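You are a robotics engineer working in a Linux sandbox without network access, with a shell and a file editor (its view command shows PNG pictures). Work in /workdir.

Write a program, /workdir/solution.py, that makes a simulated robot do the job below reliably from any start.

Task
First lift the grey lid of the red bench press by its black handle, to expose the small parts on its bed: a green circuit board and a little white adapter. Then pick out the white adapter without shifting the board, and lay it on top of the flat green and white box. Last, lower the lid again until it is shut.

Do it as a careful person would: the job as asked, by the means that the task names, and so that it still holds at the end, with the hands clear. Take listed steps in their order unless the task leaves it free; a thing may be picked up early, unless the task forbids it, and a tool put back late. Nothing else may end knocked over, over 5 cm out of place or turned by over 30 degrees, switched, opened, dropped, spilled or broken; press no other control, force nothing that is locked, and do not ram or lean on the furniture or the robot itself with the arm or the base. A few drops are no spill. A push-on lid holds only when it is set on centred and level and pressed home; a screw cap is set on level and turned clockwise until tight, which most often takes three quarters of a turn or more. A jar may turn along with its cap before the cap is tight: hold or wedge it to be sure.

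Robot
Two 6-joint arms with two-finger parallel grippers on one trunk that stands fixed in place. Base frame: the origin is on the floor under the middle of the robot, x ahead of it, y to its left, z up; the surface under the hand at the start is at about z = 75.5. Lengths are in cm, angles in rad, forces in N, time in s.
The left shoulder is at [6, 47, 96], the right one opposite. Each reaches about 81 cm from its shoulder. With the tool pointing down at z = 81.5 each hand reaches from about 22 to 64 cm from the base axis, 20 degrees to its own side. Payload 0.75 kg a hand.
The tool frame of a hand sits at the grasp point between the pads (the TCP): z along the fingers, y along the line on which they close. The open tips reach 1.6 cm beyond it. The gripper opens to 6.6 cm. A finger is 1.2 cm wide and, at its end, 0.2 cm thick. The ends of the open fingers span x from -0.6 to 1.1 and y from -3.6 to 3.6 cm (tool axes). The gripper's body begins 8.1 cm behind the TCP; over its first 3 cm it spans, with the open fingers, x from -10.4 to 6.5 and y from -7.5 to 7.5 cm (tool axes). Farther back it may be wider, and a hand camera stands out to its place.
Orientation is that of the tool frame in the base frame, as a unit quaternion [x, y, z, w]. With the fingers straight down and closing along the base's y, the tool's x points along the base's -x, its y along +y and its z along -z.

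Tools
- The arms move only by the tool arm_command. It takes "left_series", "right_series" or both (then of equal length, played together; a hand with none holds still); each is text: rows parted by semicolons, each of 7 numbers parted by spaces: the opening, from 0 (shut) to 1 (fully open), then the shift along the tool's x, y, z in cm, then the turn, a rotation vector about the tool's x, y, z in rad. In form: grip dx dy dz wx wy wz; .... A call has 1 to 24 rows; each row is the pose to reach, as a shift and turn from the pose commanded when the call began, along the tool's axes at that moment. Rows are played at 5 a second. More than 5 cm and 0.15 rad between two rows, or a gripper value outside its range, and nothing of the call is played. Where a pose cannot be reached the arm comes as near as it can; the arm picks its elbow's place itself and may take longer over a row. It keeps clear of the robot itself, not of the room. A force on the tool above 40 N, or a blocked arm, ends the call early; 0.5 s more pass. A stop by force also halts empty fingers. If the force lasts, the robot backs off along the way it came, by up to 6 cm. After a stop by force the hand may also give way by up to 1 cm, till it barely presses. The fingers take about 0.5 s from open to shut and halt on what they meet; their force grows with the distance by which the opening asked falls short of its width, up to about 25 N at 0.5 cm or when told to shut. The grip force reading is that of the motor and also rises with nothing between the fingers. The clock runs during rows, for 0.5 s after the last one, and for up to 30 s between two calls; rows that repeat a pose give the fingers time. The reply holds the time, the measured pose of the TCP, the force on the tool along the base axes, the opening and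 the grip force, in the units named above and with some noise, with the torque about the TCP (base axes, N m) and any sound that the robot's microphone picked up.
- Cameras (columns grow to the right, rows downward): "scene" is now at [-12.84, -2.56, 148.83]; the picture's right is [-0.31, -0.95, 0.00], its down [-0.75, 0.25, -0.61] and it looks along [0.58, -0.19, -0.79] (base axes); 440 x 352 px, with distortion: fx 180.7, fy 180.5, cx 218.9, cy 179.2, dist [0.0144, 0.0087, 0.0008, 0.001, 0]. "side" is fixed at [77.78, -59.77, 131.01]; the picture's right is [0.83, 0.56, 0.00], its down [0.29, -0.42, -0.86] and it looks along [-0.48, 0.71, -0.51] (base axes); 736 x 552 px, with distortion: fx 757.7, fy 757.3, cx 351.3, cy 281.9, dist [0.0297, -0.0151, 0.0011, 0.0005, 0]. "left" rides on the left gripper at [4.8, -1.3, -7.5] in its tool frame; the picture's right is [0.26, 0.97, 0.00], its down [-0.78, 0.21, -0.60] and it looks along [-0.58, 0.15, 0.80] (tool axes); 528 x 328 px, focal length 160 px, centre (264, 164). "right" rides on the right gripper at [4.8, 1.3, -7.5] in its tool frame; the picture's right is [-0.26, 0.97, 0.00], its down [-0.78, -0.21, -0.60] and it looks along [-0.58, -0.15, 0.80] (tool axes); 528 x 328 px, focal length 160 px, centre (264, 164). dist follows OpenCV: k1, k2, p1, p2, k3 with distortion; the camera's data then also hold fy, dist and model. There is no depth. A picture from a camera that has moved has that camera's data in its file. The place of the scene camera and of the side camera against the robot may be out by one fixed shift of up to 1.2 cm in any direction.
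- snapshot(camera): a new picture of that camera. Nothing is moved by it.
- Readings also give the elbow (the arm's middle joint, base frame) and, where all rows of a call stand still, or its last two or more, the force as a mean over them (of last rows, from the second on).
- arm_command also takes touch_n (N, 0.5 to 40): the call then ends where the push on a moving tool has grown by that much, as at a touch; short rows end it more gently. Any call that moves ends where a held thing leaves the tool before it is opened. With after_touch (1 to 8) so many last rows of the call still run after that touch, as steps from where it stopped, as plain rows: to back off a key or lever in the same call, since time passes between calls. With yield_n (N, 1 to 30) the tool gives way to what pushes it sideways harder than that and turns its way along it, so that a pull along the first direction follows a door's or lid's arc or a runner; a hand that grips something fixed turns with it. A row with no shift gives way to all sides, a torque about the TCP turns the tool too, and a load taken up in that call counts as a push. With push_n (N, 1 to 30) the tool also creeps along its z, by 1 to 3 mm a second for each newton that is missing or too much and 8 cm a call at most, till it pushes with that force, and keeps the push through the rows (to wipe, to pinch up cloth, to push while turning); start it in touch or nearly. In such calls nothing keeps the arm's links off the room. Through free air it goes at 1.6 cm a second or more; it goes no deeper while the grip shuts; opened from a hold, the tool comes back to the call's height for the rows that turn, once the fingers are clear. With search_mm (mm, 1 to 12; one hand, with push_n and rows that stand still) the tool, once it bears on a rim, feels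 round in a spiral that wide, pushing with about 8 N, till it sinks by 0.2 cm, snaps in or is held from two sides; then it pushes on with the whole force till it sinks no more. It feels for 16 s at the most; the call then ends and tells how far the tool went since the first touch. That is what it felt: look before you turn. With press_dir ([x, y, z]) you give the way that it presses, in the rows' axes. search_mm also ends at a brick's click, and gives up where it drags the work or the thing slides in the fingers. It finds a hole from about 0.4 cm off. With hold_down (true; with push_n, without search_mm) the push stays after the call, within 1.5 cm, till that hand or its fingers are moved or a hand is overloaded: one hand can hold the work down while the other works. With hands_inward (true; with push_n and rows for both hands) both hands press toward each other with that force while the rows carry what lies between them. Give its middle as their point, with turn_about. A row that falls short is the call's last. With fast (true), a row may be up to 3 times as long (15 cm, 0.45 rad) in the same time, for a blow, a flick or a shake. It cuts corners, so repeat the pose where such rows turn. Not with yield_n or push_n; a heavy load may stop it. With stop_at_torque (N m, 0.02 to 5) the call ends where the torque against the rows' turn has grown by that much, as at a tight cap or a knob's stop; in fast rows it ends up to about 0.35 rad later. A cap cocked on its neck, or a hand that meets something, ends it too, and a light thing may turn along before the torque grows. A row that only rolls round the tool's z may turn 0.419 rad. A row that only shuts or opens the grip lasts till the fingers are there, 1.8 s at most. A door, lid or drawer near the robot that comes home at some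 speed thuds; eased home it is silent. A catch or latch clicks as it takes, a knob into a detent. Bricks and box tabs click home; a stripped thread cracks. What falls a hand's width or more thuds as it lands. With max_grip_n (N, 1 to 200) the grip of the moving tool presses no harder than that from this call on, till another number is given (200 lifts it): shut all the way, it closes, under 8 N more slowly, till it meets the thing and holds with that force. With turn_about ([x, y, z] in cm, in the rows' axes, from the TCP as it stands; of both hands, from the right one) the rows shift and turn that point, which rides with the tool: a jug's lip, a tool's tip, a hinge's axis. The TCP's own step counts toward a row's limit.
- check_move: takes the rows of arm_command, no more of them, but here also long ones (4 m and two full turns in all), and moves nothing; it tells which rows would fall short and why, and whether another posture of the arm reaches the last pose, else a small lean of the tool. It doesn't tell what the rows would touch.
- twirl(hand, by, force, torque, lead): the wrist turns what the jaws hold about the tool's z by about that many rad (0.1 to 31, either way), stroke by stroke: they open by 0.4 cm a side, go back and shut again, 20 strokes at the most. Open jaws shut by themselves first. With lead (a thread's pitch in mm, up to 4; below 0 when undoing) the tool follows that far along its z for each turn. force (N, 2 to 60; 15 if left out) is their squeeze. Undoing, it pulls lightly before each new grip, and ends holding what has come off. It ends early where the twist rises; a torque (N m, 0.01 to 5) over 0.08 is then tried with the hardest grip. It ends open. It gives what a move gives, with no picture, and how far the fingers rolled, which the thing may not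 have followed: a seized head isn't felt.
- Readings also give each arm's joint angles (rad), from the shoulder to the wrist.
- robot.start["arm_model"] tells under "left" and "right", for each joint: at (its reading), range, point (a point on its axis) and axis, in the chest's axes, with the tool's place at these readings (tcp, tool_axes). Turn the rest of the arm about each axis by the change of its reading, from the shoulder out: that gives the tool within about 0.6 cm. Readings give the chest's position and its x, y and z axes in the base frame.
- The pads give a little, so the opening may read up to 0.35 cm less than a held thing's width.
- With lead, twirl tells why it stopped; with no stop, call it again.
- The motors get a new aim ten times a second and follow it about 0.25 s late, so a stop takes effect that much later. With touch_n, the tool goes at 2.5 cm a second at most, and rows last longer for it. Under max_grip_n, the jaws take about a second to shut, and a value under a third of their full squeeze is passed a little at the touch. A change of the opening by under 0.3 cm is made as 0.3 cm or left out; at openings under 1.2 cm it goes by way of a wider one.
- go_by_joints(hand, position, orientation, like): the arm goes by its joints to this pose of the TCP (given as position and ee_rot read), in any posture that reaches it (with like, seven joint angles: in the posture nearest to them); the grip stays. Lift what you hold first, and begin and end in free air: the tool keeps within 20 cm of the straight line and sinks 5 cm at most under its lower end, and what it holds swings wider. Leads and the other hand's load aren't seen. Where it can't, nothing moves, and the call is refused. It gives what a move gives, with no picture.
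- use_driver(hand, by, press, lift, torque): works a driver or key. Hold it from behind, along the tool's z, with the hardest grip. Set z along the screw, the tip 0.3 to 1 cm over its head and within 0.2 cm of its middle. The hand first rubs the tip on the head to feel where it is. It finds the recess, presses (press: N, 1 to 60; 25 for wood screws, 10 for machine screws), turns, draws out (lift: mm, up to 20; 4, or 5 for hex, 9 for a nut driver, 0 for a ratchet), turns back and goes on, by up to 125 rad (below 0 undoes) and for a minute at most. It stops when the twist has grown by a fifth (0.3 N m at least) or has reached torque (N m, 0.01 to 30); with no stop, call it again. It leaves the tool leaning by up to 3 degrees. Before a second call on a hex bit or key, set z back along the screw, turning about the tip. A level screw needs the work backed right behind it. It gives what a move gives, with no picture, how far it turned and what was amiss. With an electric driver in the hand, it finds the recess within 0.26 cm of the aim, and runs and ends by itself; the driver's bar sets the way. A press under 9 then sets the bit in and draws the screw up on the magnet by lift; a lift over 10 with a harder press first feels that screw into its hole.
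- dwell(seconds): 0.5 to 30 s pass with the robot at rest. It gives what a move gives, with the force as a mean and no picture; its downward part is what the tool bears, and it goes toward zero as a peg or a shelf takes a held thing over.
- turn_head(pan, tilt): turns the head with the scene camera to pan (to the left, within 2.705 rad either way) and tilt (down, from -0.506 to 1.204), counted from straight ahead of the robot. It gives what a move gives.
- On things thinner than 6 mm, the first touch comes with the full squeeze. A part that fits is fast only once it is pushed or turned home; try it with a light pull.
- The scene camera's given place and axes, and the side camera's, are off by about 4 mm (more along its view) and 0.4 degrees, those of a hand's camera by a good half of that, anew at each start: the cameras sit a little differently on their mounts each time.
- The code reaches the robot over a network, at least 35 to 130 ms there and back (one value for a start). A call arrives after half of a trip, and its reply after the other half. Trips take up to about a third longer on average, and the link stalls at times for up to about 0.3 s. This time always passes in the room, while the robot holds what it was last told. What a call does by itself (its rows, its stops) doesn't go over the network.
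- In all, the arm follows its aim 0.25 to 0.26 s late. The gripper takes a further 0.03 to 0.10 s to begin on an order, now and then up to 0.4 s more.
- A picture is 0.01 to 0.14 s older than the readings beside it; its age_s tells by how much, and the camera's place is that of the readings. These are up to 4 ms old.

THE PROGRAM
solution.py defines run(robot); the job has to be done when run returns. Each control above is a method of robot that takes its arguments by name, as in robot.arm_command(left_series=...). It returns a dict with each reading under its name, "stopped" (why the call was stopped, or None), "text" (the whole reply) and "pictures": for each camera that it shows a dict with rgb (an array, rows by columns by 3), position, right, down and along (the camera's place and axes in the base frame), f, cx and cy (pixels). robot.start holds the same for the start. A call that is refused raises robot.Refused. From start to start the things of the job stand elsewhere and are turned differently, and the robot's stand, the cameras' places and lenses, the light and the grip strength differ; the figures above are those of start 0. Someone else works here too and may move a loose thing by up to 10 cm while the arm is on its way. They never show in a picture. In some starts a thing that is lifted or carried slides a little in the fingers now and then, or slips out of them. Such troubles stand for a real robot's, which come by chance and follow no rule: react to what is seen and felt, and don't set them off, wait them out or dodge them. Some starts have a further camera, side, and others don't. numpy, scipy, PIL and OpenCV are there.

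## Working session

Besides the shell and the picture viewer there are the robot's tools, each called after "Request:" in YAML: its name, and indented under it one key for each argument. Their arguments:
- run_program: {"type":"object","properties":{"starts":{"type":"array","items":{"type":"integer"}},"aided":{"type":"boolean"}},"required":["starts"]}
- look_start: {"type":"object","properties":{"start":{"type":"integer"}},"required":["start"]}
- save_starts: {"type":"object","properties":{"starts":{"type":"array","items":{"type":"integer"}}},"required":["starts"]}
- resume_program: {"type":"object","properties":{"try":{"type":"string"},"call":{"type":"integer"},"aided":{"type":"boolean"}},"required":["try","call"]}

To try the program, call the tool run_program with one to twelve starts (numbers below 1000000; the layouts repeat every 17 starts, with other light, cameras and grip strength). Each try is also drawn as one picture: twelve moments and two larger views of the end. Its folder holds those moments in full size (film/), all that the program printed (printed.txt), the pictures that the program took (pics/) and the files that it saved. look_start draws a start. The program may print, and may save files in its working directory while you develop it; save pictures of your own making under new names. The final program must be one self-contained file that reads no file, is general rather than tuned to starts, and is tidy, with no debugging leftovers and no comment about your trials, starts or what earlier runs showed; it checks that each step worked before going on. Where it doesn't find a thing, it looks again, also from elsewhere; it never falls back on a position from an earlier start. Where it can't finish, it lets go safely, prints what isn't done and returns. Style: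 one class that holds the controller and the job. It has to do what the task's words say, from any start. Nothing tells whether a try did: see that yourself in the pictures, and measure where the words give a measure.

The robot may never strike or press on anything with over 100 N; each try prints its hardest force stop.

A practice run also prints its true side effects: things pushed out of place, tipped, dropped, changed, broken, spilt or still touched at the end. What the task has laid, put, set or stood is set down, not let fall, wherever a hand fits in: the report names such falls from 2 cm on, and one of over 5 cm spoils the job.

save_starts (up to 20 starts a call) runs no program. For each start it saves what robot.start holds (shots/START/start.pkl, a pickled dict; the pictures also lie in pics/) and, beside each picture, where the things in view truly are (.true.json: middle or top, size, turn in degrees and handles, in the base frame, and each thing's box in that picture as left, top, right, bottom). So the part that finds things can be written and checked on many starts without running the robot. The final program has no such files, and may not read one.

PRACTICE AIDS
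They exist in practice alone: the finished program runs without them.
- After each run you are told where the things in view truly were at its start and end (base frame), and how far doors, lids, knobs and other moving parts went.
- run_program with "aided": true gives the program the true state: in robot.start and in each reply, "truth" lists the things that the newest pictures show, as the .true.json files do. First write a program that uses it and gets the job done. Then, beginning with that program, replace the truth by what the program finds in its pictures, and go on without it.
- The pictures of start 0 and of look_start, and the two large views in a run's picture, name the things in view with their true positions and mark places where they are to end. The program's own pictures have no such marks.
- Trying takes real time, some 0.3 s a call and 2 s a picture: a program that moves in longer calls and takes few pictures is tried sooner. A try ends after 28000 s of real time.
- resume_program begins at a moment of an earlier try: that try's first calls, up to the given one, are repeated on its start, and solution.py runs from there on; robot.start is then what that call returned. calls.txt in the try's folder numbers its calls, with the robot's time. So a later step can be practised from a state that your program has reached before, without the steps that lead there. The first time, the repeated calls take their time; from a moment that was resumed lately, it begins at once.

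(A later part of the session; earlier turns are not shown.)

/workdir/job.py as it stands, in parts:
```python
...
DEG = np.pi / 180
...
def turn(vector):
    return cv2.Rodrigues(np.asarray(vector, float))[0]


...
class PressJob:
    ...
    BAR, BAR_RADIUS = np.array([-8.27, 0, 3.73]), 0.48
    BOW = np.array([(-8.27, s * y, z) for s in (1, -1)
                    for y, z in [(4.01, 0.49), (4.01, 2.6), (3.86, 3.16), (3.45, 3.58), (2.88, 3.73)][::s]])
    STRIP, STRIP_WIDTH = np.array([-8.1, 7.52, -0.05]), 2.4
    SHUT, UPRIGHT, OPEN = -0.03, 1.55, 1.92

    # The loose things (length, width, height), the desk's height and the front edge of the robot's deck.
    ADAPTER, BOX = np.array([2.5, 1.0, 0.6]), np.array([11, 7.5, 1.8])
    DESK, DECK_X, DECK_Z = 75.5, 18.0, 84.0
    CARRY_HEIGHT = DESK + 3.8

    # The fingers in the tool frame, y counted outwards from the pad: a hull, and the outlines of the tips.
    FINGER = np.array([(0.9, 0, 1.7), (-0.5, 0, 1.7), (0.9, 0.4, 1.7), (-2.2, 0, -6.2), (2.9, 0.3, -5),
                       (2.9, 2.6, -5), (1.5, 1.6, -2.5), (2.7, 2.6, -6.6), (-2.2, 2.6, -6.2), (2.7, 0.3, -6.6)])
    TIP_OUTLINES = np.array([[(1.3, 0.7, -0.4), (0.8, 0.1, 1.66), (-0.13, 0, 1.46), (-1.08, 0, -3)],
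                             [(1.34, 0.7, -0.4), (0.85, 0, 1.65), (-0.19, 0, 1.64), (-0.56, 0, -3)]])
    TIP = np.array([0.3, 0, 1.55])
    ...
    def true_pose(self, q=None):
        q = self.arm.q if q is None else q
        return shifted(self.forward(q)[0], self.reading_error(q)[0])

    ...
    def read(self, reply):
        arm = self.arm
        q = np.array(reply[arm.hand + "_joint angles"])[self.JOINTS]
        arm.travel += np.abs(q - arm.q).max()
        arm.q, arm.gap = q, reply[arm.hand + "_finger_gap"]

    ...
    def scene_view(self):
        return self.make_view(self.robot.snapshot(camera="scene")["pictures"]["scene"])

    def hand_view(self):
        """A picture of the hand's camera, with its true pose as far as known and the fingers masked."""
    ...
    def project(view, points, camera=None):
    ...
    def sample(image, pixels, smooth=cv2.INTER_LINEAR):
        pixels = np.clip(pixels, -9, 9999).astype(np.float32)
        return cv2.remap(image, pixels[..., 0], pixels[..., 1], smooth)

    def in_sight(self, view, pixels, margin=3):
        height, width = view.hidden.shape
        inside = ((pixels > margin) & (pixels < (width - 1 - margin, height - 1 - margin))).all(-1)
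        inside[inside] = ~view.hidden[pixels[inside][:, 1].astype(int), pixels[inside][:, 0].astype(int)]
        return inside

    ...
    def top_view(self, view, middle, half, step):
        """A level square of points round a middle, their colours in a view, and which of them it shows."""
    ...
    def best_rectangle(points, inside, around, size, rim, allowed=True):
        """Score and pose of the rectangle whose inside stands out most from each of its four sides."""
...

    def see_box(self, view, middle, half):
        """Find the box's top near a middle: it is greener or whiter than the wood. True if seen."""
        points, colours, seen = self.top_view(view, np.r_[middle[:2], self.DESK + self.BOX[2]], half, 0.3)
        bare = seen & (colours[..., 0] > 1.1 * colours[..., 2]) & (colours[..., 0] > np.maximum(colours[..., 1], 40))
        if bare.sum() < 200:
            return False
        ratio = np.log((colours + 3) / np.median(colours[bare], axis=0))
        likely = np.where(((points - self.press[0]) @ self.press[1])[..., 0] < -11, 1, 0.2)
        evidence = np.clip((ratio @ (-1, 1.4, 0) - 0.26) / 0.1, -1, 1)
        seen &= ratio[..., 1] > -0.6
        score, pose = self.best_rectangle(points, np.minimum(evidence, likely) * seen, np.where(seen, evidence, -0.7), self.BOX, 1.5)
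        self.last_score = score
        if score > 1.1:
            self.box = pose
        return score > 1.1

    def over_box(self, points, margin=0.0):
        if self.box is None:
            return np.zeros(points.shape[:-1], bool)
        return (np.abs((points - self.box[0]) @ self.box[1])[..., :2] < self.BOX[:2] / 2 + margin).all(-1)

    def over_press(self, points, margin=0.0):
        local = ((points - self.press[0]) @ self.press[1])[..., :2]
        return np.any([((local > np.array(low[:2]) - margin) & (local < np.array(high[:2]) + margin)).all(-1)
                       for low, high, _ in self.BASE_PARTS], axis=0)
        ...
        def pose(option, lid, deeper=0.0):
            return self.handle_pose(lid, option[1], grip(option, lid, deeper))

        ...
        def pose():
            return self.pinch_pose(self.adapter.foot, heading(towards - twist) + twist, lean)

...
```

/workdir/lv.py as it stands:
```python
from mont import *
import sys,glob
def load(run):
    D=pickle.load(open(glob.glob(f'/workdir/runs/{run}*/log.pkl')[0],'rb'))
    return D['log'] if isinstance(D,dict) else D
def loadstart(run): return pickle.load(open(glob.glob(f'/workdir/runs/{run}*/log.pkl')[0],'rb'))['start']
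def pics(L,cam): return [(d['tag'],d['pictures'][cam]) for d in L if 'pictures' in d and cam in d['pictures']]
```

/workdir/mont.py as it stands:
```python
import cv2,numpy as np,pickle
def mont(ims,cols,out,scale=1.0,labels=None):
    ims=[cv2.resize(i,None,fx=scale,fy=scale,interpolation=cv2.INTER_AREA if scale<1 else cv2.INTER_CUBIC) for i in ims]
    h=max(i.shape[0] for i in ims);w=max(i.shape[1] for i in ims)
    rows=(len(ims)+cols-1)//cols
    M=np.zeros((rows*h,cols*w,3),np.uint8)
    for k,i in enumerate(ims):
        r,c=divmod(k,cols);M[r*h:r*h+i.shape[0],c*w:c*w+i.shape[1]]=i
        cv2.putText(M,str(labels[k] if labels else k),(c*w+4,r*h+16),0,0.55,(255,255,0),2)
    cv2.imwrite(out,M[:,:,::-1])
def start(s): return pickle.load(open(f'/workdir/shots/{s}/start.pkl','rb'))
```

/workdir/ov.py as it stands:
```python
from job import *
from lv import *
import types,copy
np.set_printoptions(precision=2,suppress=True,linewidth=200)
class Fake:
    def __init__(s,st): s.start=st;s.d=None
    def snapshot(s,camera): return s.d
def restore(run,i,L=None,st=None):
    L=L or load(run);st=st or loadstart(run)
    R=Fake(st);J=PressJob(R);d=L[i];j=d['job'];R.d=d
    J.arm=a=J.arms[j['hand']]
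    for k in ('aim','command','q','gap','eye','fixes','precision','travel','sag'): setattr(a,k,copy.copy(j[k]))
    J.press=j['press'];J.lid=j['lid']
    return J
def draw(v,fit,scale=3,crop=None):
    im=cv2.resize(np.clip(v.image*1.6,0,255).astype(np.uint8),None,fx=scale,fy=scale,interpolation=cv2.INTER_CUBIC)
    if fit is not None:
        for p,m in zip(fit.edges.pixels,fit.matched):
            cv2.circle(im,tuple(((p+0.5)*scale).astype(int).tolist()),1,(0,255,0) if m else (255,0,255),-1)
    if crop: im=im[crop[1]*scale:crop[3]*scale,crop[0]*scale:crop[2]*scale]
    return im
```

Request:
run_program:
  starts: [9,12,14,38]
  aided: true

```text
start 9: the program ran to its end; ended at 190 s after 138 calls; force stops 0; side effects: none; picture: runs/015_start9/film.png
truly, at the start (base frame, cm): press lid middle [48.9, -3.5, 79.2], turned to -0.7 degrees (shut 0.0, open 110.0); white usb adapter middle [48.1, 0.5, 77.8], turned 90.0 degrees; battery box middle [25.0, 9.7, 76.4], turned 4.0 degrees; wireless charging pad middle [48.0, -20.0, 77.0], turned -90.0 degrees; green circuit board middle [48.4, -7.5, 77.6], turned 90.0 degrees; bonding press middle [48.3, -3.5, 77.7], turned -90.0 degrees; test button middle [45.0, -31.0, 77.5], slid to -0.0 (shut 0.0, open 0.2); battery tester middle [47.0, -35.0, 78.2], turned -90.0 degrees; glue tin middle [47.5, 11.5, 76.9], turned -90.0 degrees; steel screw dish middle [47.7, 20.0, 76.8], turned 90.0 degrees; heat switch middle [57.2, -37.6, 79.0], turned to -12.0 degrees (shut -12.0, open 12.0); blue glue brush middle [45.5, 33.1, 76.3], turned 92.0 degrees; screen warming plate middle [65.0, -31.0, 79.8], turned -90.0 degrees; spray head middle [70.1, 14.5, 88.4], turned 128.0 degrees; blue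 circuit board middle [43.5, -48.0, 75.6], turned -84.0 degrees
truly, at the end (base frame, cm): press lid middle [49.0, -3.5, 79.0], turned to -3.1 degrees (shut 0.0, open 110.0); white usb adapter middle [25.1, 8.2, 77.6], turned -159.0 degrees; battery box middle [24.6, 9.5, 76.4], turned 3.0 degrees; green circuit board middle [48.4, -7.5, 77.6], turned 90.0 degrees; bonding press middle [48.3, -3.5, 77.7], turned -90.0 degrees; glue tin middle [47.5, 11.5, 76.9], turned -90.0 degrees; wireless charging pad middle [48.0, -20.0, 77.0], turned -90.0 degrees; steel screw dish middle [47.7, 20.0, 76.8], turned 90.0 degrees; tape roll middle [61.2, 14.5, 77.0], turned 90.0 degrees; test button middle [45.0, -31.0, 77.5], slid to -0.0 (shut 0.0, open 0.2); steel tweezers middle [47.3, 46.0, 76.3], turned 86.0 degrees; spray head middle [70.1, 14.5, 88.4], turned 128.0 degrees; blue glue brush middle [45.5, 33.1, 76.3], turned 92.0 degrees; spray trigger middle [71.5, 12.8, 95.2], turned to -0.0 degrees (shut 0.0, open 22.0); glass cleaner bottle middle [69.0, 16.0, 85.6], turned 128.0 degrees; small black battery middle [61.7, 20.0, 76.2], turned 82.0 degrees
truly, parts that move: press lid turns from 0 (shut) to 110 (open) degrees: -0.7 at the start, -3.1 to 110 on the way, -3.1 at the end; test button slides from 0 (shut) to 2 (open) mm: -0 at the start, -0 to -0 on the way, -0 at the end; heat switch turns from -12 (shut) to 12 (open) degrees: -12 at the start, -12 to -12 on the way, -12 at the end; spray trigger turns from 0 (shut) to 22 (open) degrees: -0 at the start, -0 to -0 on the way, -0 at the end
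Done: the adapter lies on the box and the lid is shut.
calls 138 t 189.5

start 12: the program ran to its end; ended at 129 s after 93 calls; force stops 0; side effects: none; picture: runs/015_start12/film.png
truly, at the start (base frame, cm): press lid middle [48.9, -13.5, 79.2], turned to -0.7 degrees (shut 0.0, open 110.0); battery box middle [26.6, -24.6, 76.4], turned -79.0 degrees; glue tin middle [47.5, 1.5, 76.9], turned -90.0 degrees; steel screw dish middle [47.7, 10.0, 76.8], turned 90.0 degrees; bonding press middle [48.3, -13.5, 77.7], turned -90.0 degrees; green circuit board middle [48.4, -17.5, 77.6], turned 90.0 degrees; blue glue brush middle [45.5, 23.2, 76.3], turned 92.0 degrees; tape roll middle [61.2, 4.5, 77.0], turned 90.0 degrees; spray head middle [70.1, 4.6, 88.4], turned 128.0 degrees; small black battery middle [61.7, 10.0, 76.2], turned 82.0 degrees; spray trigger middle [71.5, 2.8, 95.2], turned to -0.0 degrees (shut 0.0, open 22.0); glass cleaner bottle middle [69.0, 6.0, 85.6], turned 128.0 degrees; wireless charging pad middle [48.0, -30.0, 77.0], turned -90.0 degrees; steel tweezers middle [47.3, 36.0, 76.3], turned 86.0 degrees; tweezer arm middle [47.6, 34.9, 76.3], turned to -0.0 degrees (shut 0.0, open 4.0); battery tester middle [47.0, -45.0, 78.2], turned -90.0 degrees
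truly, at the end (base frame, cm): press lid middle [49.0, -13.5, 79.0], turned to -3.1 degrees (shut 0.0, open 110.0); battery box middle [26.7, -25.0, 76.4], turned -79.0 degrees; green circuit board middle [48.4, -17.5, 77.6], turned 90.0 degrees; bonding press middle [48.3, -13.5, 77.7], turned -90.0 degrees; glue tin middle [47.5, 1.5, 76.9], turned -90.0 degrees; wireless charging pad middle [48.0, -30.0, 77.0], turned -90.0 degrees; steel screw dish middle [47.7, 10.0, 76.8], turned 90.0 degrees; tape roll middle [61.2, 4.5, 77.0], turned 90.0 degrees; test button middle [45.0, -41.0, 77.5], slid to -0.0 (shut 0.0, open 0.2); spray head middle [70.1, 4.6, 88.4], turned 128.0 degrees; spray trigger middle [71.5, 2.8, 95.2], turned to -0.0 degrees (shut 0.0, open 22.0); steel tweezers middle [47.3, 36.0, 76.3], turned 86.0 degrees; tweezer arm middle [47.6, 34.9, 76.3], turned to -0.0 degrees (shut 0.0, open 4.0); glass cleaner bottle middle [69.0, 6.0, 85.6], turned 128.0 degrees; small black battery middle [61.7, 10.0, 76.2], turned 82.0 degrees; battery tester middle [47.0, -45.0, 78.2], turned -90.0 degrees
truly, parts that move: press lid turns from 0 (shut) to 110 (open) degrees: -0.7 at the start, -3.1 to 110 on the way, -3.1 at the end; spray trigger turns from 0 (shut) to 22 (open) degrees: -0 at the start, -0 to -0 on the way, -0 at the end; tweezer arm turns from 0 (shut) to 4 (open) degrees: -0 at the start, -0 to -0 on the way, -0 at the end; test button slides from 0 (shut) to 2 (open) mm: -0 at the start, -0 to -0 on the way, -0 at the end; heat switch turns from -12 (shut) to 12 (open) degrees: -12 at the start, -12 to -12 on the way, -12 at the end
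Done: the adapter lies on the box and the lid is shut.
calls 93 t 129.0 14 lift_handle thud

start 14: the program ran to its end; ended at 151 s after 118 calls; force stops 1, the hardest at 40 N; side effects: none; picture: runs/015_start14/film.png
truly, at the start (base frame, cm): press lid middle [53.9, -8.5, 79.2], turned to -0.7 degrees (shut 0.0, open 110.0); battery box middle [28.3, 0.4, 76.4], turned -127.0 degrees; glue tin middle [52.5, 6.5, 76.9], turned -90.0 degrees; steel screw dish middle [52.7, 15.0, 76.8], turned 90.0 degrees; blue glue brush middle [50.5, 28.1, 76.3], turned 92.0 degrees; bonding press middle [53.3, -8.5, 77.7], turned -90.0 degrees; green circuit board middle [53.4, -12.5, 77.6], turned 90.0 degrees; wireless charging pad middle [53.0, -25.0, 77.0], turned -90.0 degrees; tape roll middle [66.2, 9.5, 77.0], turned 90.0 degrees; test button middle [50.0, -36.0, 77.5], slid to -0.0 (shut 0.0, open 0.2); small black battery middle [66.7, 15.0, 76.2], turned 82.0 degrees; spray head middle [75.1, 9.5, 88.4], turned 128.0 degrees; steel tweezers middle [52.3, 41.0, 76.3], turned 86.0 degrees; tweezer arm middle [52.6, 39.9, 76.3], turned to -0.0 degrees (shut 0.0, open 4.0); battery tester middle [52.0, -40.0, 78.2], turned -90.0 degrees; spray trigger middle [76.5, 7.8, 95.2], turned to -0.0 degrees (shut 0.0, open 22.0)
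truly, at the end (base frame, cm): press lid middle [54.0, -8.5, 79.0], turned to -3.1 degrees (shut 0.0, open 110.0); battery box middle [27.9, 0.3, 76.4], turned -127.0 degrees; green circuit board middle [53.4, -12.5, 77.6], turned 90.0 degrees; bonding press middle [53.3, -8.5, 77.7], turned -90.0 degrees; glue tin middle [52.5, 6.5, 76.9], turned -90.0 degrees; wireless charging pad middle [53.0, -25.0, 77.0], turned -90.0 degrees; steel screw dish middle [52.7, 15.0, 76.8], turned 90.0 degrees; tape roll middle [66.2, 9.5, 77.0], turned 90.0 degrees; test button middle [50.0, -36.0, 77.5], slid to -0.0 (shut 0.0, open 0.2); spray head middle [75.1, 9.5, 88.4], turned 128.0 degrees; spray trigger middle [76.5, 7.8, 95.2], turned to -0.0 degrees (shut 0.0, open 22.0); glass cleaner bottle middle [74.0, 11.0, 85.6], turned 128.0 degrees; battery tester middle [52.0, -40.0, 78.2], turned -90.0 degrees; small black battery middle [66.7, 15.0, 76.2], turned 82.0 degrees; steel tweezers middle [52.3, 41.0, 76.3], turned 86.0 degrees; tweezer arm middle [52.6, 39.9, 76.3], turned to -0.0 degrees (shut 0.0, open 4.0)
truly, parts that move: press lid turns from 0 (shut) to 110 (open) degrees: -0.7 at the start, -3.1 to 110 on the way, -3.1 at the end; test button slides from 0 (shut) to 2 (open) mm: -0 at the start, -0 to -0 on the way, -0 at the end; tweezer arm turns from 0 (shut) to 4 (open) degrees: -0 at the start, -0 to -0 on the way, -0 at the end; spray trigger turns from 0 (shut) to 22 (open) degrees: -0 at the start, -0 to -0 on the way, -0 at the end; heat switch turns from -12 (shut) to 12 (open) degrees: -12 at the start, -12 to -12 on the way, -12 at the end
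Done: the adapter lies on the box and the lid is shut.
calls 118 t 151.3 17 lift_handle thud | 29 lift_handle   the force on the tool

start 38: the program ran to its end; ended at 132 s after 106 calls; force stops 2, the hardest at 40 N; side effects: none; picture: runs/015_start38/film.png
truly, at the start (base frame, cm): press lid middle [58.9, -13.5, 79.2], turned to -0.7 degrees (shut 0.0, open 110.0); white usb adapter middle [58.1, -9.5, 77.8], turned 90.0 degrees; battery box middle [37.3, 0.0, 76.4], turned 156.0 degrees; wireless charging pad middle [58.0, -30.0, 77.0], turned -90.0 degrees; green circuit board middle [58.4, -17.5, 77.6], turned 90.0 degrees; test button middle [55.0, -41.0, 77.5], slid to -0.0 (shut 0.0, open 0.2); bonding press middle [58.3, -13.5, 77.7], turned -90.0 degrees; battery tester middle [57.0, -45.0, 78.2], turned -90.0 degrees; steel screw dish middle [57.7, 10.0, 76.8], turned 90.0 degrees; glue tin middle [57.5, 1.5, 76.9], turned -90.0 degrees; blue glue brush middle [55.5, 23.1, 76.3], turned 92.0 degrees; heat switch middle [67.2, -47.6, 79.0], turned to -12.0 degrees (shut -12.0, open 12.0); screen warming plate middle [75.0, -41.0, 79.8], turned -90.0 degrees; blue circuit board middle [53.5, -58.0, 75.6], turned -84.0 degrees
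truly, at the end (base frame, cm): press lid middle [59.0, -13.5, 79.0], turned to -3.1 degrees (shut 0.0, open 110.0); white usb adapter middle [36.7, 0.1, 77.6], turned 128.0 degrees; battery box middle [37.0, 0.4, 76.4], turned 156.0 degrees; green circuit board middle [58.5, -17.5, 77.6], turned 91.0 degrees; bonding press middle [58.4, -13.5, 77.7], turned -90.0 degrees; glue tin middle [57.5, 1.5, 76.9], turned -90.0 degrees; wireless charging pad middle [58.0, -30.0, 77.0], turned -90.0 degrees; steel screw dish middle [57.7, 10.0, 76.8], turned 90.0 degrees; tape roll middle [71.2, 4.5, 77.0], turned 90.0 degrees; test button middle [55.0, -41.0, 77.5], slid to -0.0 (shut 0.0, open 0.2); spray head middle [80.1, 4.5, 88.4], turned 128.0 degrees; spray trigger middle [81.5, 2.8, 95.2], turned to -0.0 degrees (shut 0.0, open 22.0); glass cleaner bottle middle [79.0, 6.0, 85.6], turned 128.0 degrees; small black battery middle [71.7, 10.0, 76.2], turned 82.0 degrees; battery tester middle [57.0, -45.0, 78.2], turned -90.0 degrees; screen warming plate middle [75.0, -41.0, 79.8], turned -90.0 degrees
truly, parts that move: press lid turns from 0 (shut) to 110 (open) degrees: -0.7 at the start, -3.1 to 110 on the way, -3.1 at the end; test button slides from 0 (shut) to 2 (open) mm: -0 at the start, -0 to -0 on the way, -0 at the end; heat switch turns from -12 (shut) to 12 (open) degrees: -12 at the start, -12 to -12 on the way, -12 at the end; spray trigger turns from 0 (shut) to 22 (open) degrees: -0 at the start, -0 to -0 on the way, -0 at the end
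Done: the adapter lies on the box and the lid is shut.
calls 106 t 132.1 30 lift_handle   the force on the tool | 35 lift_handle   the force on the tool
```

```bash
cd /workdir && cat > ts.sh <<'EOF'
#!/bin/bash
# short trace: ts.sh run [pattern]
grep -v " travel \| settle  " runs/$1/trace.txt | grep -v "see_press      True q 0.[789]" | grep "${2:-.}" | sed 's/array//g; s/  */ /g' | cut -c1-170
EOF
chmod +x ts.sh; ./ts.sh 015_start9; for r in 12 14 38; do echo $r; ./ts.sh 015_start$r "touch\|see_\|choose\|shoulder"; done
```

```text
 2 7.7 calibrate_eye True el 1.02 F 23
 4 8.9 lift_handle choose [93. 18.] el 1.28 F 24
 16 25.4 lift_handle set_fingers tip [45.34 -3.92 82.25] gap 0.99 el 1.57 F 7
 17 26.7 lift_handle note_stage hand 0.7 d 0.43 deeper 0.19 gap 0.99 el 1.54 F 15
 18 27.7 lift_handle note_stage hand 7.1 d 0.46 deeper 0.35 gap 0.99 el 1.50 F 33
 19 28.6 lift_handle note_stage hand 18.2 d 0.54 deeper 0.47 gap 1.01 el 1.44 F 34
 21 29.6 lift_handle note_stage hand 32.2 d 0.83 deeper 0.40 gap 1.01 el 1.36 F 30
 22 31.2 lift_handle note_stage hand 43.0 d 0.88 deeper 0.30 gap 1.03 el 1.29 F 28
 24 32.2 lift_handle note_stage hand 53.9 d 0.95 deeper 0.16 gap 1.01 el 1.20 F 25
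 25 33.6 lift_handle note_stage hand 63.7 d 0.92 deeper 0.16 gap 1.01 el 1.12 F 26
 27 34.6 lift_handle note_stage hand 75.0 d 0.95 deeper 0.16 gap 1.01 el 1.02 F 26
 30 38.6 lift_handle set_fingers tip [58.03 -3.19 86.33] gap 1.54 el 0.84 F 8
 31 41.0 lift_handle raise_shoulder tip [58.87 -3.57 88.46] gap 1.52 el 0.83 F 9
 37 49.0 find_adapter see_adapter True s p1.54 d-0.00 (([48. , 1. , 77.44]), 2, 'press') true [48.1, 0.5, 77.8] 90.0 el 1.32 F 23
 37 49.0 pick_adapter choose [ 2. 30. 0.] el 1.32 F 23
 39 52.0 pick_adapter see_adapter True s p1.63 (([48. , 1. , 77.44]), -1, 'press') true [48.1, 0.5, 77.8] 90.0 el 1.08 F 22
 41 53.6 pick_adapter see_press True q 0.64 lid 109.6 true 110.0 el 0.94 F 24
 41 53.6 pick_adapter see_adapter True s p1.55 (([48.1 , 1. , 77.44]), -1, 'press') true [48.1, 0.5, 77.8] 90.0 el 0.94 F 24
 52 64.9 pick_adapter lower_to_touch True [ 0.87 0.56 0.29 0.09 -0.4 -0.36 -0.38] el 0.86 F 10
 53 67.0 pick_adapter set_fingers tip [48.69 1.03 77.36] gap 0.94 el 0.86 F 12
 55 68.2 find_box see_box True s 1.63 [24.8 10.2 77.3] true [25.0, 9.7, 76.4] el 0.84 F 9
 55 68.2 lay_adapter choose heading 112 lean 30 el 0.84 F 9
 60 77.3 lay_adapter see_box True s 1.24 [24.8 9.3 77.3] true [25.0, 9.7, 76.4] el 1.27 F 21
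 71 88.6 lay_adapter lower_to_touch True [ 2.13 1.9 1.64 1.24 0.99 0.63 0.38 0.08 -0.29 -0.59 -0.6 -0.66] el 1.34 F 10
 72 90.0 let_go set_fingers tip [25. 9.57 76.98] gap 2.46 el 1.34 F 9
 76 94.3 find_adapter see_box True s 1.75 [24.3 9.4 77.3] true [24.6, 9.5, 76.4] el 1.33 F 9
 76 94.3 find_adapter see_adapter False s b0.44 d0.13 (([24.8, 9.3, 77.3]), -1, 'box') true [25.1, 8.2, 77.6] -159.0 el 1.33 F 9
 78 98.7 find_adapter see_adapter False s p0.52 d-0.00 (([24.8, 9.3, 77.3]), -1, 'box') true [25.1, 8.2, 77.6] -159.0 el 1.31 F 9
 80 103.1 find_adapter see_box True s 1.43 [24.4 10. 77.3] true [24.6, 9.5, 76.4] el 1.58 F 21
 80 103.1 find_adapter see_adapter False s p0.30 d0.13 (([24.8, 9.3, 77.3]), -1, 'box') true [25.1, 8.2, 77.6] -159.0 el 1.58 F 21
 82 106.0 find_adapter see_box True s 1.33 [24.1 9.4 77.3] true [24.6, 9.5, 76.4] el 1.81 F 17
 82 106.0 find_adapter see_adapter False s b0.42 d0.10 (([24.8, 9.3, 77.3]), -1, 'box') true [25.1, 8.2, 77.6] -159.0 el 1.81 F 17
 84 108.8 find_adapter see_box False s 0.84 [24.1 9.4 77.3] true [24.6, 9.5, 76.4] el 1.91 F 17
 84 108.8 find_adapter see_adapter False s b0.39 d0.13 (([24.8, 9.3, 77.3]), -1, 'box') true [25.1, 8.2, 77.6] -159.0 el 1.91 F 17
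 86 112.1 find_adapter see_box False s 0.74 [24.1 9.4 77.3] true [24.6, 9.5, 76.4] el 2.40 F 14
 86 112.1 find_adapter see_adapter False s d0.13 (([24.8, 9.3, 77.3]), -1, 'box') true [25.1, 8.2, 77.6] -159.0 el 2.40 F 14
 88 114.4 find_adapter see_box False s 0.75 [24.1 9.4 77.3] true [24.6, 9.5, 76.4] el 2.18 F 13
 88 114.4 find_adapter see_adapter False s p0.25 d0.13 (([24.8, 9.3, 77.3]), -1, 'box') true [25.1, 8.2, 77.6] -159.0 el 2.18 F 13
 90 118.8 find_adapter see_box False s 0.77 [24.1 9.4 77.3] true [24.6, 9.5, 76.4] el 0.75 F 30
 90 118.8 find_adapter see_adapter False s p0.13 b-0.00 d0.26 (([24.8, 9.3, 77.3]), -1, 'box') true [25.1, 8.2, 77.6] -159.0 el 0.75 F 30
 92 122.5 find_adapter see_box True s 1.41 [24. 9.5 77.3] true [24.6, 9.5, 76.4] el 1.10 F 27
 92 122.5 find_adapter see_adapter False s b0.54 d0.12 (([24.8, 9.3, 77.3]), -1, 'box') true [25.1, 8.2, 77.6] -159.0 el 1.10 F 27
 94 125.3 find_adapter see_box True s 1.72 [24. 9.4 77.3] true [24.6, 9.5, 76.4] el 1.33 F 23
 94 125.3 find_adapter see_adapter False s b0.44 d0.12 (([24.8, 9.3, 77.3]), -1, 'box') true [25.1, 8.2, 77.6] -159.0 el 1.33 F 23
 96 129.7 find_adapter see_adapter False s p0.55 d-0.00 (([24.8, 9.3, 77.3]), -1, 'box') true [25.1, 8.2, 77.6] -159.0 el 1.31 F 8
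 98 134.2 find_adapter see_box True s 1.46 [24.4 10. 77.3] true [24.6, 9.5, 76.4] el 1.58 F 21
 98 134.2 find_adapter see_adapter False s p0.28 d0.11 (([24.8, 9.3, 77.3]), -1, 'box') true [25.1, 8.2, 77.6] -159.0 el 1.58 F 21
100 137.0 find_adapter see_box True s 1.34 [24.1 9.4 77.3] true [24.6, 9.5, 76.4] el 1.81 F 17
100 137.0 find_adapter see_adapter False s b0.43 d0.15 (([24.8, 9.3, 77.3]), -1, 'box') true [25.1, 8.2, 77.6] -159.0 el 1.81 F 17
102 139.5 find_adapter see_box False s 0.83 [24.1 9.4 77.3] true [24.6, 9.5, 76.4] el 1.91 F 17
102 139.5 find_adapter see_adapter False s b0.44 d0.13 (([24.8, 9.3, 77.3]), -1, 'box') true [25.1, 8.2, 77.6] -159.0 el 1.91 F 17
104 142.6 find_adapter see_box False s 0.74 [24.1 9.4 77.3] true [24.6, 9.5, 76.4] el 2.40 F 13
104 142.6 find_adapter see_adapter False s d0.14 (([24.8, 9.3, 77.3]), -1, 'box') true [25.1, 8.2, 77.6] -159.0 el 2.40 F 13
106 144.8 find_adapter see_box False s 0.75 [24.1 9.4 77.3] true [24.6, 9.5, 76.4] el 2.18 F 13
106 144.8 find_adapter see_adapter False s p0.28 d0.11 (([24.8, 9.3, 77.3]), -1, 'box') true [25.1, 8.2, 77.6] -159.0 el 2.18 F 13
108 149.1 find_adapter see_box False s 0.77 [24.1 9.4 77.3] true [24.6, 9.5, 76.4] el 0.74 F 28
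108 149.1 find_adapter see_adapter False s p0.12 b-0.00 d0.28 (([24.8, 9.3, 77.3]), -1, 'box') true [25.1, 8.2, 77.6] -159.0 el 0.74 F 28
110 152.8 find_adapter see_box True s 1.40 [24. 9.5 77.3] true [24.6, 9.5, 76.4] el 1.09 F 28
110 152.8 find_adapter see_adapter False s b0.51 d0.13 (([24.8, 9.3, 77.3]), -1, 'box') true [25.1, 8.2, 77.6] -159.0 el 1.09 F 28
112 157.1 swing_by_strip choose 20.0 el 1.31 F 23
119 164.7 swing_by_strip see_press True q 0.62 lid 109.9 true 110.0 el 0.87 F 6
126 172.5 swing_by_strip set_fingers tip [ 56.26 -10.66 86.42] gap 2.39 el 0.88 F 9
130 176.8 swing_by_strip see_press True q 0.61 lid 31.4 true 33.1 el 1.66 F 4
133 185.8 let_go set_fingers tip [ 45.38 -10.83 78.06] gap 3.17 el 1.78 F 7
12
 4 10.2 lift_handle choose [93. 8.] el 1.72 F 18
 19 28.7 lift_handle see_press True q 0.68 lid 34.8 true 34.8 hand 34.0 d 0.74 el 1.44 F 29
 29 41.0 lift_handle raise_shoulder tip [ 59.61 -14.12 88.35] gap 1.48 el 0.89 F 9
 35 50.1 find_adapter see_adapter True s p1.49 d-0.00 (([48.7 , -9.2 , 77.44]), 0, 'press') true [48.1, -9.5, 77.8] 90.0 el 1.74 F 19
 35 50.1 pick_adapter choose [ 0. 20. 0.] el 1.74 F 19
 37 53.0 pick_adapter see_press True q 0.68 lid 110.6 true 110.0 el 1.36 F 21
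 37 53.0 pick_adapter see_adapter True s p1.58 (([48.6 , -9.3 , 77.44]), 0, 'press') true [48.1, -9.5, 77.8] 90.0 el 1.36 F 21
 39 54.8 pick_adapter see_press True q 0.65 lid 110.5 true 110.0 el 1.32 F 17
 39 54.8 pick_adapter see_adapter True s p1.48 (([48.7 , -9.3 , 77.44]), 0, 'press') true [48.1, -9.5, 77.8] 90.0 el 1.32 F 17
 45 61.3 pick_adapter lower_to_touch True [0.82 0.51 0.26 0. 0.01 0.12] el 1.29 F 13
 48 65.1 find_box see_box True s 1.70 [ 26.9 -24.3 77.3] true [26.6, -24.6, 76.4] el 1.28 F 9
 48 65.1 lay_adapter choose heading 7 lean 15 el 1.28 F 9
 53 77.5 lay_adapter see_box True s 1.15 [ 26.9 -24.3 77.3] true [26.6, -24.6, 76.4] el 2.41 F 12
 63 87.9 lay_adapter lower_to_touch True [ 2.13 1.99 1.72 1.36 1.11 0.65 0.47 0.2 0.04 -0.05 -0.07] el 2.42 F 27
 68 94.3 find_adapter see_box True s 1.73 [ 27. -24.8 77.3] true [26.7, -25.0, 76.4] el 2.48 F 13
 68 94.3 find_adapter see_adapter True s b1.28 d0.12 (([ 26.6, -24.5, 77.3]), 19, 'box') true [26.2, -25.0, 77.6] 98.0 el 2.48 F 13
 70 98.2 swing_by_strip choose 20.0 el 1.73 F 16
 72 101.5 swing_by_strip see_press True q 0.6 lid 109.4 true 110.0 el 1.29 F 21
 74 103.1 swing_by_strip see_press True q 0.55 lid 109.5 true 110.0 el 1.30 F 5
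 85 115.7 swing_by_strip see_press True q 0.69 lid 28.3 true 28.4 el 1.97 F 8
14
 4 9.7 lift_handle choose [93. 22.] el 1.40 F 23
 33 43.5 lift_handle raise_shoulder tip [63.48 -9.49 89.34] gap 1.50 el 0.73 F 7
 39 52.4 find_adapter see_adapter True s p1.47 d-0.00 (([53. , -4.7 , 77.44]), 4, 'press') true [53.1, -4.5, 77.8] 90.0 el 1.39 F 24
 39 52.4 pick_adapter choose [ 4. 30. 0.] el 1.39 F 24
 41 55.2 pick_adapter see_adapter True s p1.50 (([53. , -4.6 , 77.44]), -2, 'press') true [53.1, -4.5, 77.8] 90.0 el 1.16 F 23
 44 57.9 pick_adapter see_press True q 0.57 lid 109.8 true 110.0 el 0.96 F 29
 44 57.9 pick_adapter see_adapter True s p1.56 (([53.1 , -4.7 , 77.44]), -2, 'press') true [53.1, -4.5, 77.8] 90.0 el 0.96 F 29
 56 70.2 pick_adapter lower_to_touch True [ 0.96 0.73 0.41 0.23 0.13 -0.02 0.02] el 0.89 F 14
 60 74.7 find_box see_box True s 1.87 [27.8 0.3 77.3] true [28.3, 0.4, 76.4] el 0.86 F 35
 60 74.7 lay_adapter choose heading 85 lean 30 el 0.86 F 35
 65 83.1 lay_adapter see_box True s 1.58 [27.8 0.3 77.3] true [28.3, 0.4, 76.4] el 1.74 F 8
 76 94.0 lay_adapter lower_to_touch True [ 2.46 2.39 2.4 1.95 1.76 1.36 0.91 0.74 0.35 0.08 0.01 -0.01] el 1.76 F 14
 81 99.9 find_adapter see_box True s 1.87 [27.3 0.1 77.3] true [27.9, 0.3, 76.4] el 1.66 F 9
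 81 99.9 find_adapter see_adapter False s b0.98 d0.13 (([27.8, 0.3, 77.3]), -2, 'box') true [28.3, -0.3, 77.6] 174.0 el 1.66 F 9
 83 104.1 find_adapter see_adapter False s p0.53 d-0.00 (([27.8, 0.3, 77.3]), -2, 'box') true [28.3, -0.3, 77.6] 174.0 el 1.39 F 21
 85 108.2 find_adapter see_box False s 0.82 [27.3 0.1 77.3] true [27.9, 0.3, 76.4] el 1.56 F 22
 85 108.2 find_adapter see_adapter False s p0.26 d0.12 (([27.8, 0.3, 77.3]), -2, 'box') true [28.3, -0.3, 77.6] 174.0 el 1.56 F 22
 87 111.2 find_adapter see_box True s 1.80 [27.3 -0.2 77.3] true [27.9, 0.3, 76.4] el 1.85 F 18
 87 111.2 find_adapter see_adapter True s b1.07 d0.08 (([27.8, -0.3, 77.3]), 81, 'box') true [28.3, -0.3, 77.6] 174.0 el 1.85 F 18
 89 115.1 swing_by_strip choose 30.0 el 1.40 F 21
 91 118.5 swing_by_strip see_press True q 0.63 lid 109.3 true 110.0 el 1.13 F 26
110 138.5 swing_by_strip see_press True q 0.67 lid 31.9 true 32.0 el 1.68 F 4
38
 4 8.9 lift_handle choose [90. 27.] el 1.47 F 23
 34 44.6 lift_handle raise_shoulder tip [ 68.19 -16.84 90.76] gap 1.49 el 0.62 F 14
 41 53.4 find_adapter see_adapter True s p1.56 d-0.00 (([ 58.3 , -11.09, 77.44]), -1, 'press') true [58.1, -9.5, 77.8] 90.0 el 1.40 F 21
 41 53.4 pick_adapter choose [-1. 30. 0.] el 1.40 F 21
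 43 56.2 pick_adapter see_adapter True s p1.55 (([ 58.4 , -11.09, 77.44]), -3, 'press') true [58.1, -9.5, 77.8] 90.0 el 1.13 F 24
 48 60.8 pick_adapter see_adapter True s p1.50 (([ 58.4 , -11.19, 77.44]), -5, 'press') true [58.1, -9.5, 77.8] 90.0 el 0.90 F 31
 55 68.1 pick_adapter lower_to_touch True [0.93 0.72 0.36 0.09 0.07 0.16] el 0.78 F 20
 58 71.4 find_box see_box True s 1.91 [36.8 -1.5 77.3] true [37.3, 0.0, 76.4] el 0.75 F 9
 58 71.4 lay_adapter choose heading 36 lean 30 el 0.75 F 9
 62 79.2 lay_adapter see_box True s 1.41 [37.4 -0.9 77.3] true [37.3, 0.0, 76.4] el 1.60 F 22
 70 87.5 lay_adapter lower_to_touch True [2.04 1.51 1.25 1.02 0.67 0.33 0.14 0.27 0.2 ] el 1.54 F 16
 75 93.1 find_adapter see_box True s 1.75 [37.2 -0.5 77.3] true [37.0, 0.4, 76.4] el 1.44 F 19
 75 93.1 find_adapter see_adapter True s b1.20 d0.14 (([37.1, -0.6, 77.3]), 35, 'box') true [36.7, 0.1, 77.6] 128.0 el 1.44 F 19
 77 97.2 swing_by_strip choose 35.0 el 1.41 F 15
 85 105.7 swing_by_strip see_press True q 0.66 lid 110.8 true 110.0 el 1.02 F 27
```

View /workdir/runs/015_start9/film.png

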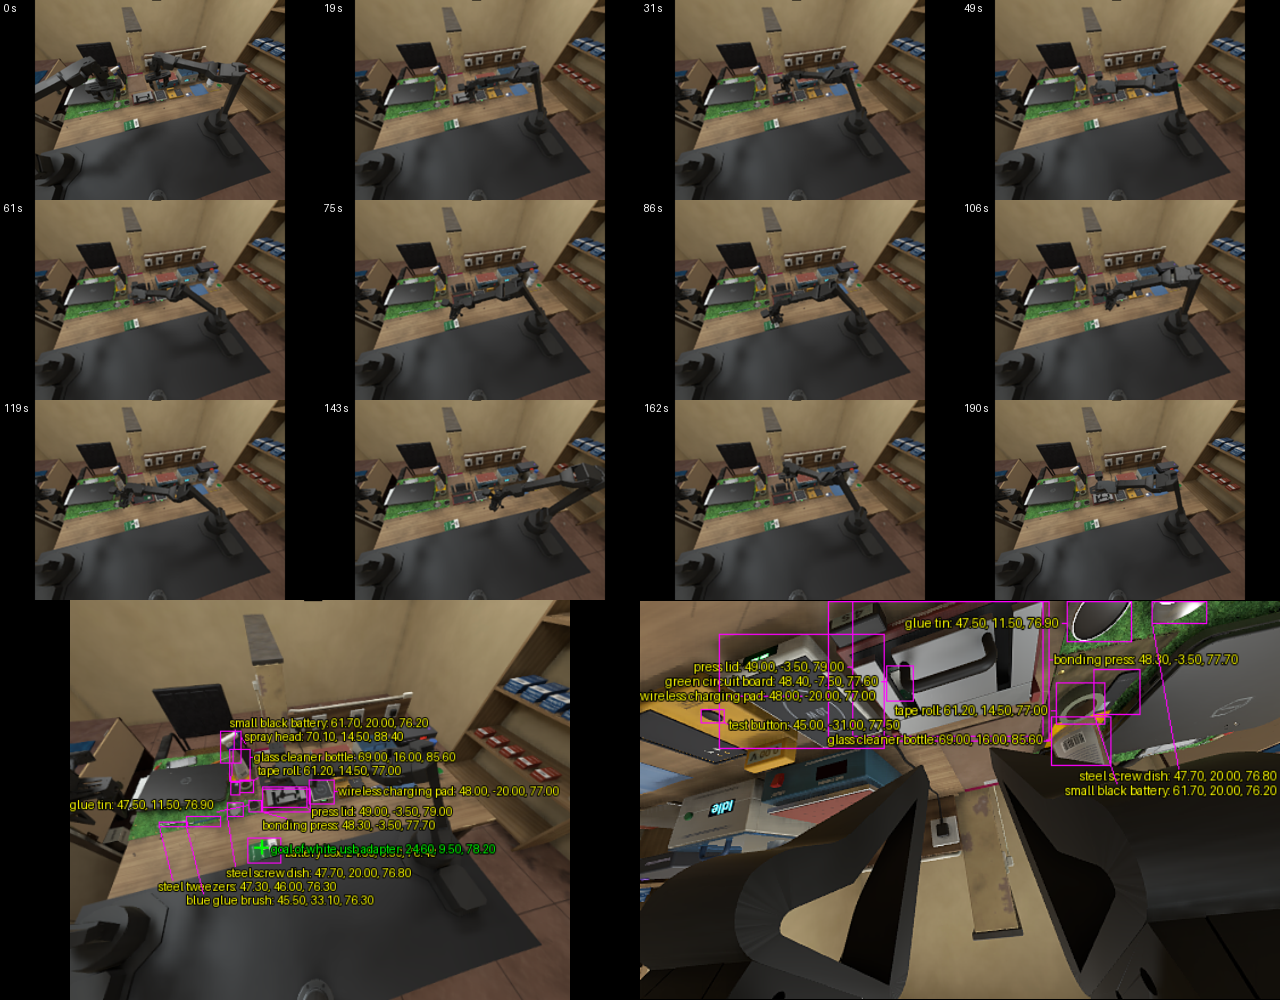

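```bash
cd /workdir && python - <<'EOF'
from lv import *
ims=[];lab=[]
for r,idx in (('015_start9',(60,76)),('015_start12',(53,68)),('015_start14',(65,81))):
    L=load(r)
    for i in idx: ims.append(L[i]['pictures']['right']['rgb'][:230]);lab.append('%s %d'%(r,i))
mont(ims,2,'v/a.png',1.3,lab)
EOF
```

```text
(no output)
```

View /workdir/v/a.png

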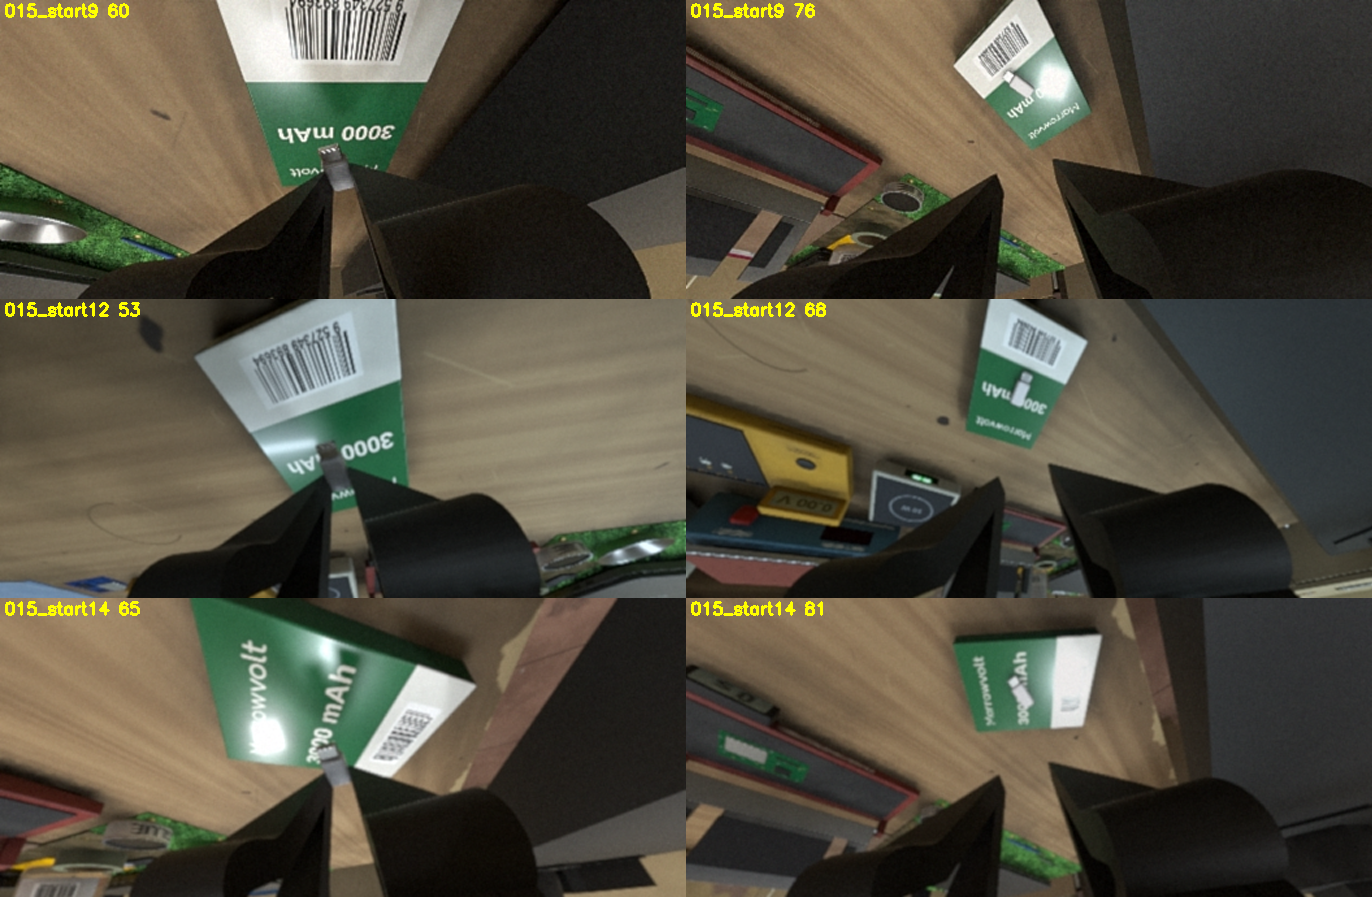

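```bash
cd /workdir && cat tb.py; python - <<'EOF'
s=open('job.py').read()
def between(a,b,new):
    global s
    i=s.index(a);j=s.index(b,i)
    s=s[:i]+new+s[j:]
between("    def see_box(","    def over_box",'''    def see_box(self, view, middle, half):
        """Find the box's top near a middle, greener or whiter than the wood, its x to the white end. True if seen."""
        points, colours, seen = self.top_view(view, np.r_[middle[:2], self.DESK + self.BOX[2]], half, 0.3)
        bare = seen & (colours[..., 0] > 1.1 * colours[..., 2]) & (colours[..., 0] > np.maximum(colours[..., 1], 40))
        if bare.sum() < 200:
            return False
        red, green, blue = np.log((colours + 3) / np.median(colours[bare], axis=0)).transpose(2, 0, 1)
        evidence = np.maximum(1.4 * green - red - 0.26, np.minimum(blue - red - 0.2, green + 0.05))
        evidence = np.clip(evidence / 0.1, -1, 1)
        seen &= green > -0.6
        likely = np.where(((points - self.press[0]) @ self.press[1])[..., 0] < -11, 1, 0.2)
        score, (place, axes) = self.best_rectangle(points, np.minimum(evidence, likely) * seen,
                                                   np.where(seen, evidence, -0.7), self.BOX, 1.5)
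        local = (points - place) @ axes
        top = seen & (np.abs(local[..., :2]) < self.BOX[:2] / 2).all(-1)
        printed = green - red > 0.4
        self.last_score = score, (top & printed).sum() * 0.09
        if score < 1.1 or (top & printed).sum() < 60:
            return False
        end = top & (np.abs(local[..., 0]) > self.GREEN_END)
        self.box = place, axes @ turn(Z * np.pi * ((np.sign(local[..., 0]) * (printed - 0.3))[end].sum() > 0))
        return True

''')
s=s.replace("    DESK, DECK_X, DECK_Z = 75.5","    GREEN_END = 1.6\n    DESK, DECK_X, DECK_Z = 75.5")
open('job.py','w').write(s)
EOF
cat > tb2.py <<'EOF'
from ov import *
import sys
out=[]
for r in sys.argv[1:]:
    L=load(r);st=loadstart(r);T={}
    for i,d in enumerate(L):
        T.update(d['truth'])
        if d['tag'] not in('find_adapter','lay_adapter','carry_to_box','find_box') or not d.get('pictures') or 'battery box' not in T or (r=='015_start9' and i>93): continue
        J=restore(r,i,L,st);cam=list(d['pictures'])[0];t=T['battery box'];p=np.array(t['centre'])+Z*.9
        v=J.hand_view() if cam=='right' else J.scene_view()
        if cam=='right': p[:2]+=(J.press[0]-T['press lid']['pivot'])[:2]
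        eye=v.pose[0]+v.pose[1]@(0,-4,12)
        J.last_score=0,0;ok=J.see_box(v,*((eye,18) if cam=='right' else (np.array([35,0]),48)))
        print(r[4:],i,d['tag'][:6],cam[0],'vis' if J.in_sight(v,J.project(v,p)[None])[0] else '---','%.2f %.0f'%J.last_score,ok and ((J.box[0]-p)[:2].round(1),round((np.arctan2(J.box[1][1,0],J.box[1][0,0])/DEG-t['yaw'])%360)))
EOF
python tb2.py 015_start9 015_start12 015_start14 015_start38 012_start9 012_start6 012_start8 011_start7
```

```text
from ov import *
import json,time
for s in range(17):
    st=start(s);J=PressJob(Fake(st))
    T={t['name']:t for t in json.load(open(f'shots/{s}/pics/000_scene.true.json'))['things']}
    b=T.get('battery box');t=time.time();J.press=np.array(T['press lid']['pivot']),np.eye(3)
    v=J.make_view(st['pictures']['scene']);ok=J.see_box(v,np.array([35,-8,0]),40)
    sc=J.last_score;t=time.time()-t
    e=J.box and (J.box[0]-b['centre'],(np.degrees(np.arctan2(J.box[1][1,0],J.box[1][0,0]))-b['yaw'])%180)
    # best distractor
    p=J.project(v,np.array(b['centre']));cv2.circle(v.hidden.view(np.uint8),tuple(p.astype(int).tolist()),20,1,-1)
    J.box=None;J.see_box(v,np.array([35,-8,0]),40)
    print(s,ok,'%.2f'%sc,e,'%.1fs'%t,'other %.2f'%J.last_score,J.box and J.box[0])
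start9 55 find_b s vis 1.65 49 (array([-0.2,  0.5]), 269)
start9 60 lay_ad r vis 1.29 31 (array([ 0.2, -0.9]), 265)
start9 76 find_a r vis 1.77 27 (array([ 0.2, -0.5]), 270)
start9 80 find_a r vis 0.83 35 False
start9 82 find_a r vis 1.26 20 (array([ 0.2, -0.8]), 268)
start9 84 find_a r --- 0.84 1 False
start9 86 find_a r --- 0.74 0 False
start9 88 find_a r vis 0.73 7 False
start9 90 find_a r --- 0.77 3 False
start9 92 find_a r vis 1.42 27 (array([ 0. , -0.6]), 276)
start12 48 find_b s vis 1.71 5 (array([0.3, 0.3]), 90)
start12 53 lay_ad r vis 1.27 14 (array([-0.8, -0. ]), 276)
start12 68 find_a r vis 1.76 43 (array([-0.2,  0.1]), 268)
start14 60 find_b s vis 1.88 52 (array([-0.5, -0.1]), 270)
start14 65 lay_ad r vis 1.61 32 (array([-0. ,  0.2]), 270)
start14 81 find_a r vis 1.88 40 (array([-0.1,  0.1]), 270)
start14 85 find_a r --- 0.81 20 False
start14 87 find_a r vis 1.83 39 (array([-0.1, -0.2]), 271)
start38 58 find_b s vis 1.96 54 (array([-0.2, -1.2]), 268)
start38 62 lay_ad r vis 1.39 37 (array([0.6, 0.8]), 270)
start38 75 find_a r vis 1.79 44 (array([0.7, 1.2]), 268)
start9 85 find_b s vis 1.65 48 (array([-0.2,  0.5]), 269)
start9 91 find_a r --- 0.72 0 False
start9 101 find_a r vis 0.81 39 False
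start9 119 find_b s vis 1.60 48 (array([-0.2,  0.2]), 267)
start9 122 carry_ r vis 1.23 18 (array([-0. , -0.2]), 268)
start6 54 find_b s vis 1.50 35 (array([0.9, 0.7]), 271)
start6 59 carry_ r vis 1.23 13 (array([-0.2,  0.3]), 268)
start6 72 find_a r vis 1.65 35 (array([-0.2,  0.2]), 271)
start8 52 find_b s vis 1.92 0 False
start8 56 carry_ r vis 1.44 24 (array([-0.2,  0. ]), 268)
start8 70 find_a r vis 1.86 44 (array([-0.2,  0.2]), 267)
start7 51 find_b s vis 1.95 0 False
start7 55 carry_ r vis 1.30 37 (array([0. , 0.2]), 273)
start7 70 find_a r vis 1.84 45 (array([-0.2, -0.1]), 271)
```

```bash
cd /workdir && cat > tb3.py <<'EOF'
from ov import *
ims=[];lab=[]
for r,i in (('015_start12',53),('012_start6',59),('015_start9',60),('012_start9',122)):
    J=restore(r,i);v=J.hand_view();p=J.true_pose();m=p[0]+p[1]@J.TIP
    f=J.best_rectangle
    def spy(points,inside,around,*a):
        g=lambda e:np.dstack([(e*120+128).astype(np.uint8)]*3)
        ims.extend([J.sample(v.image,J.project(v,points)).astype(np.uint8),g(inside),g(around)]);lab.extend([r,'',''])
        return f(points,inside,around,*a)
    J.best_rectangle=spy;J.see_box(v,m,12)
mont(ims,6,'v/a.png',3,lab)
EOF
python tb3.py
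```

```text
(no output)
```

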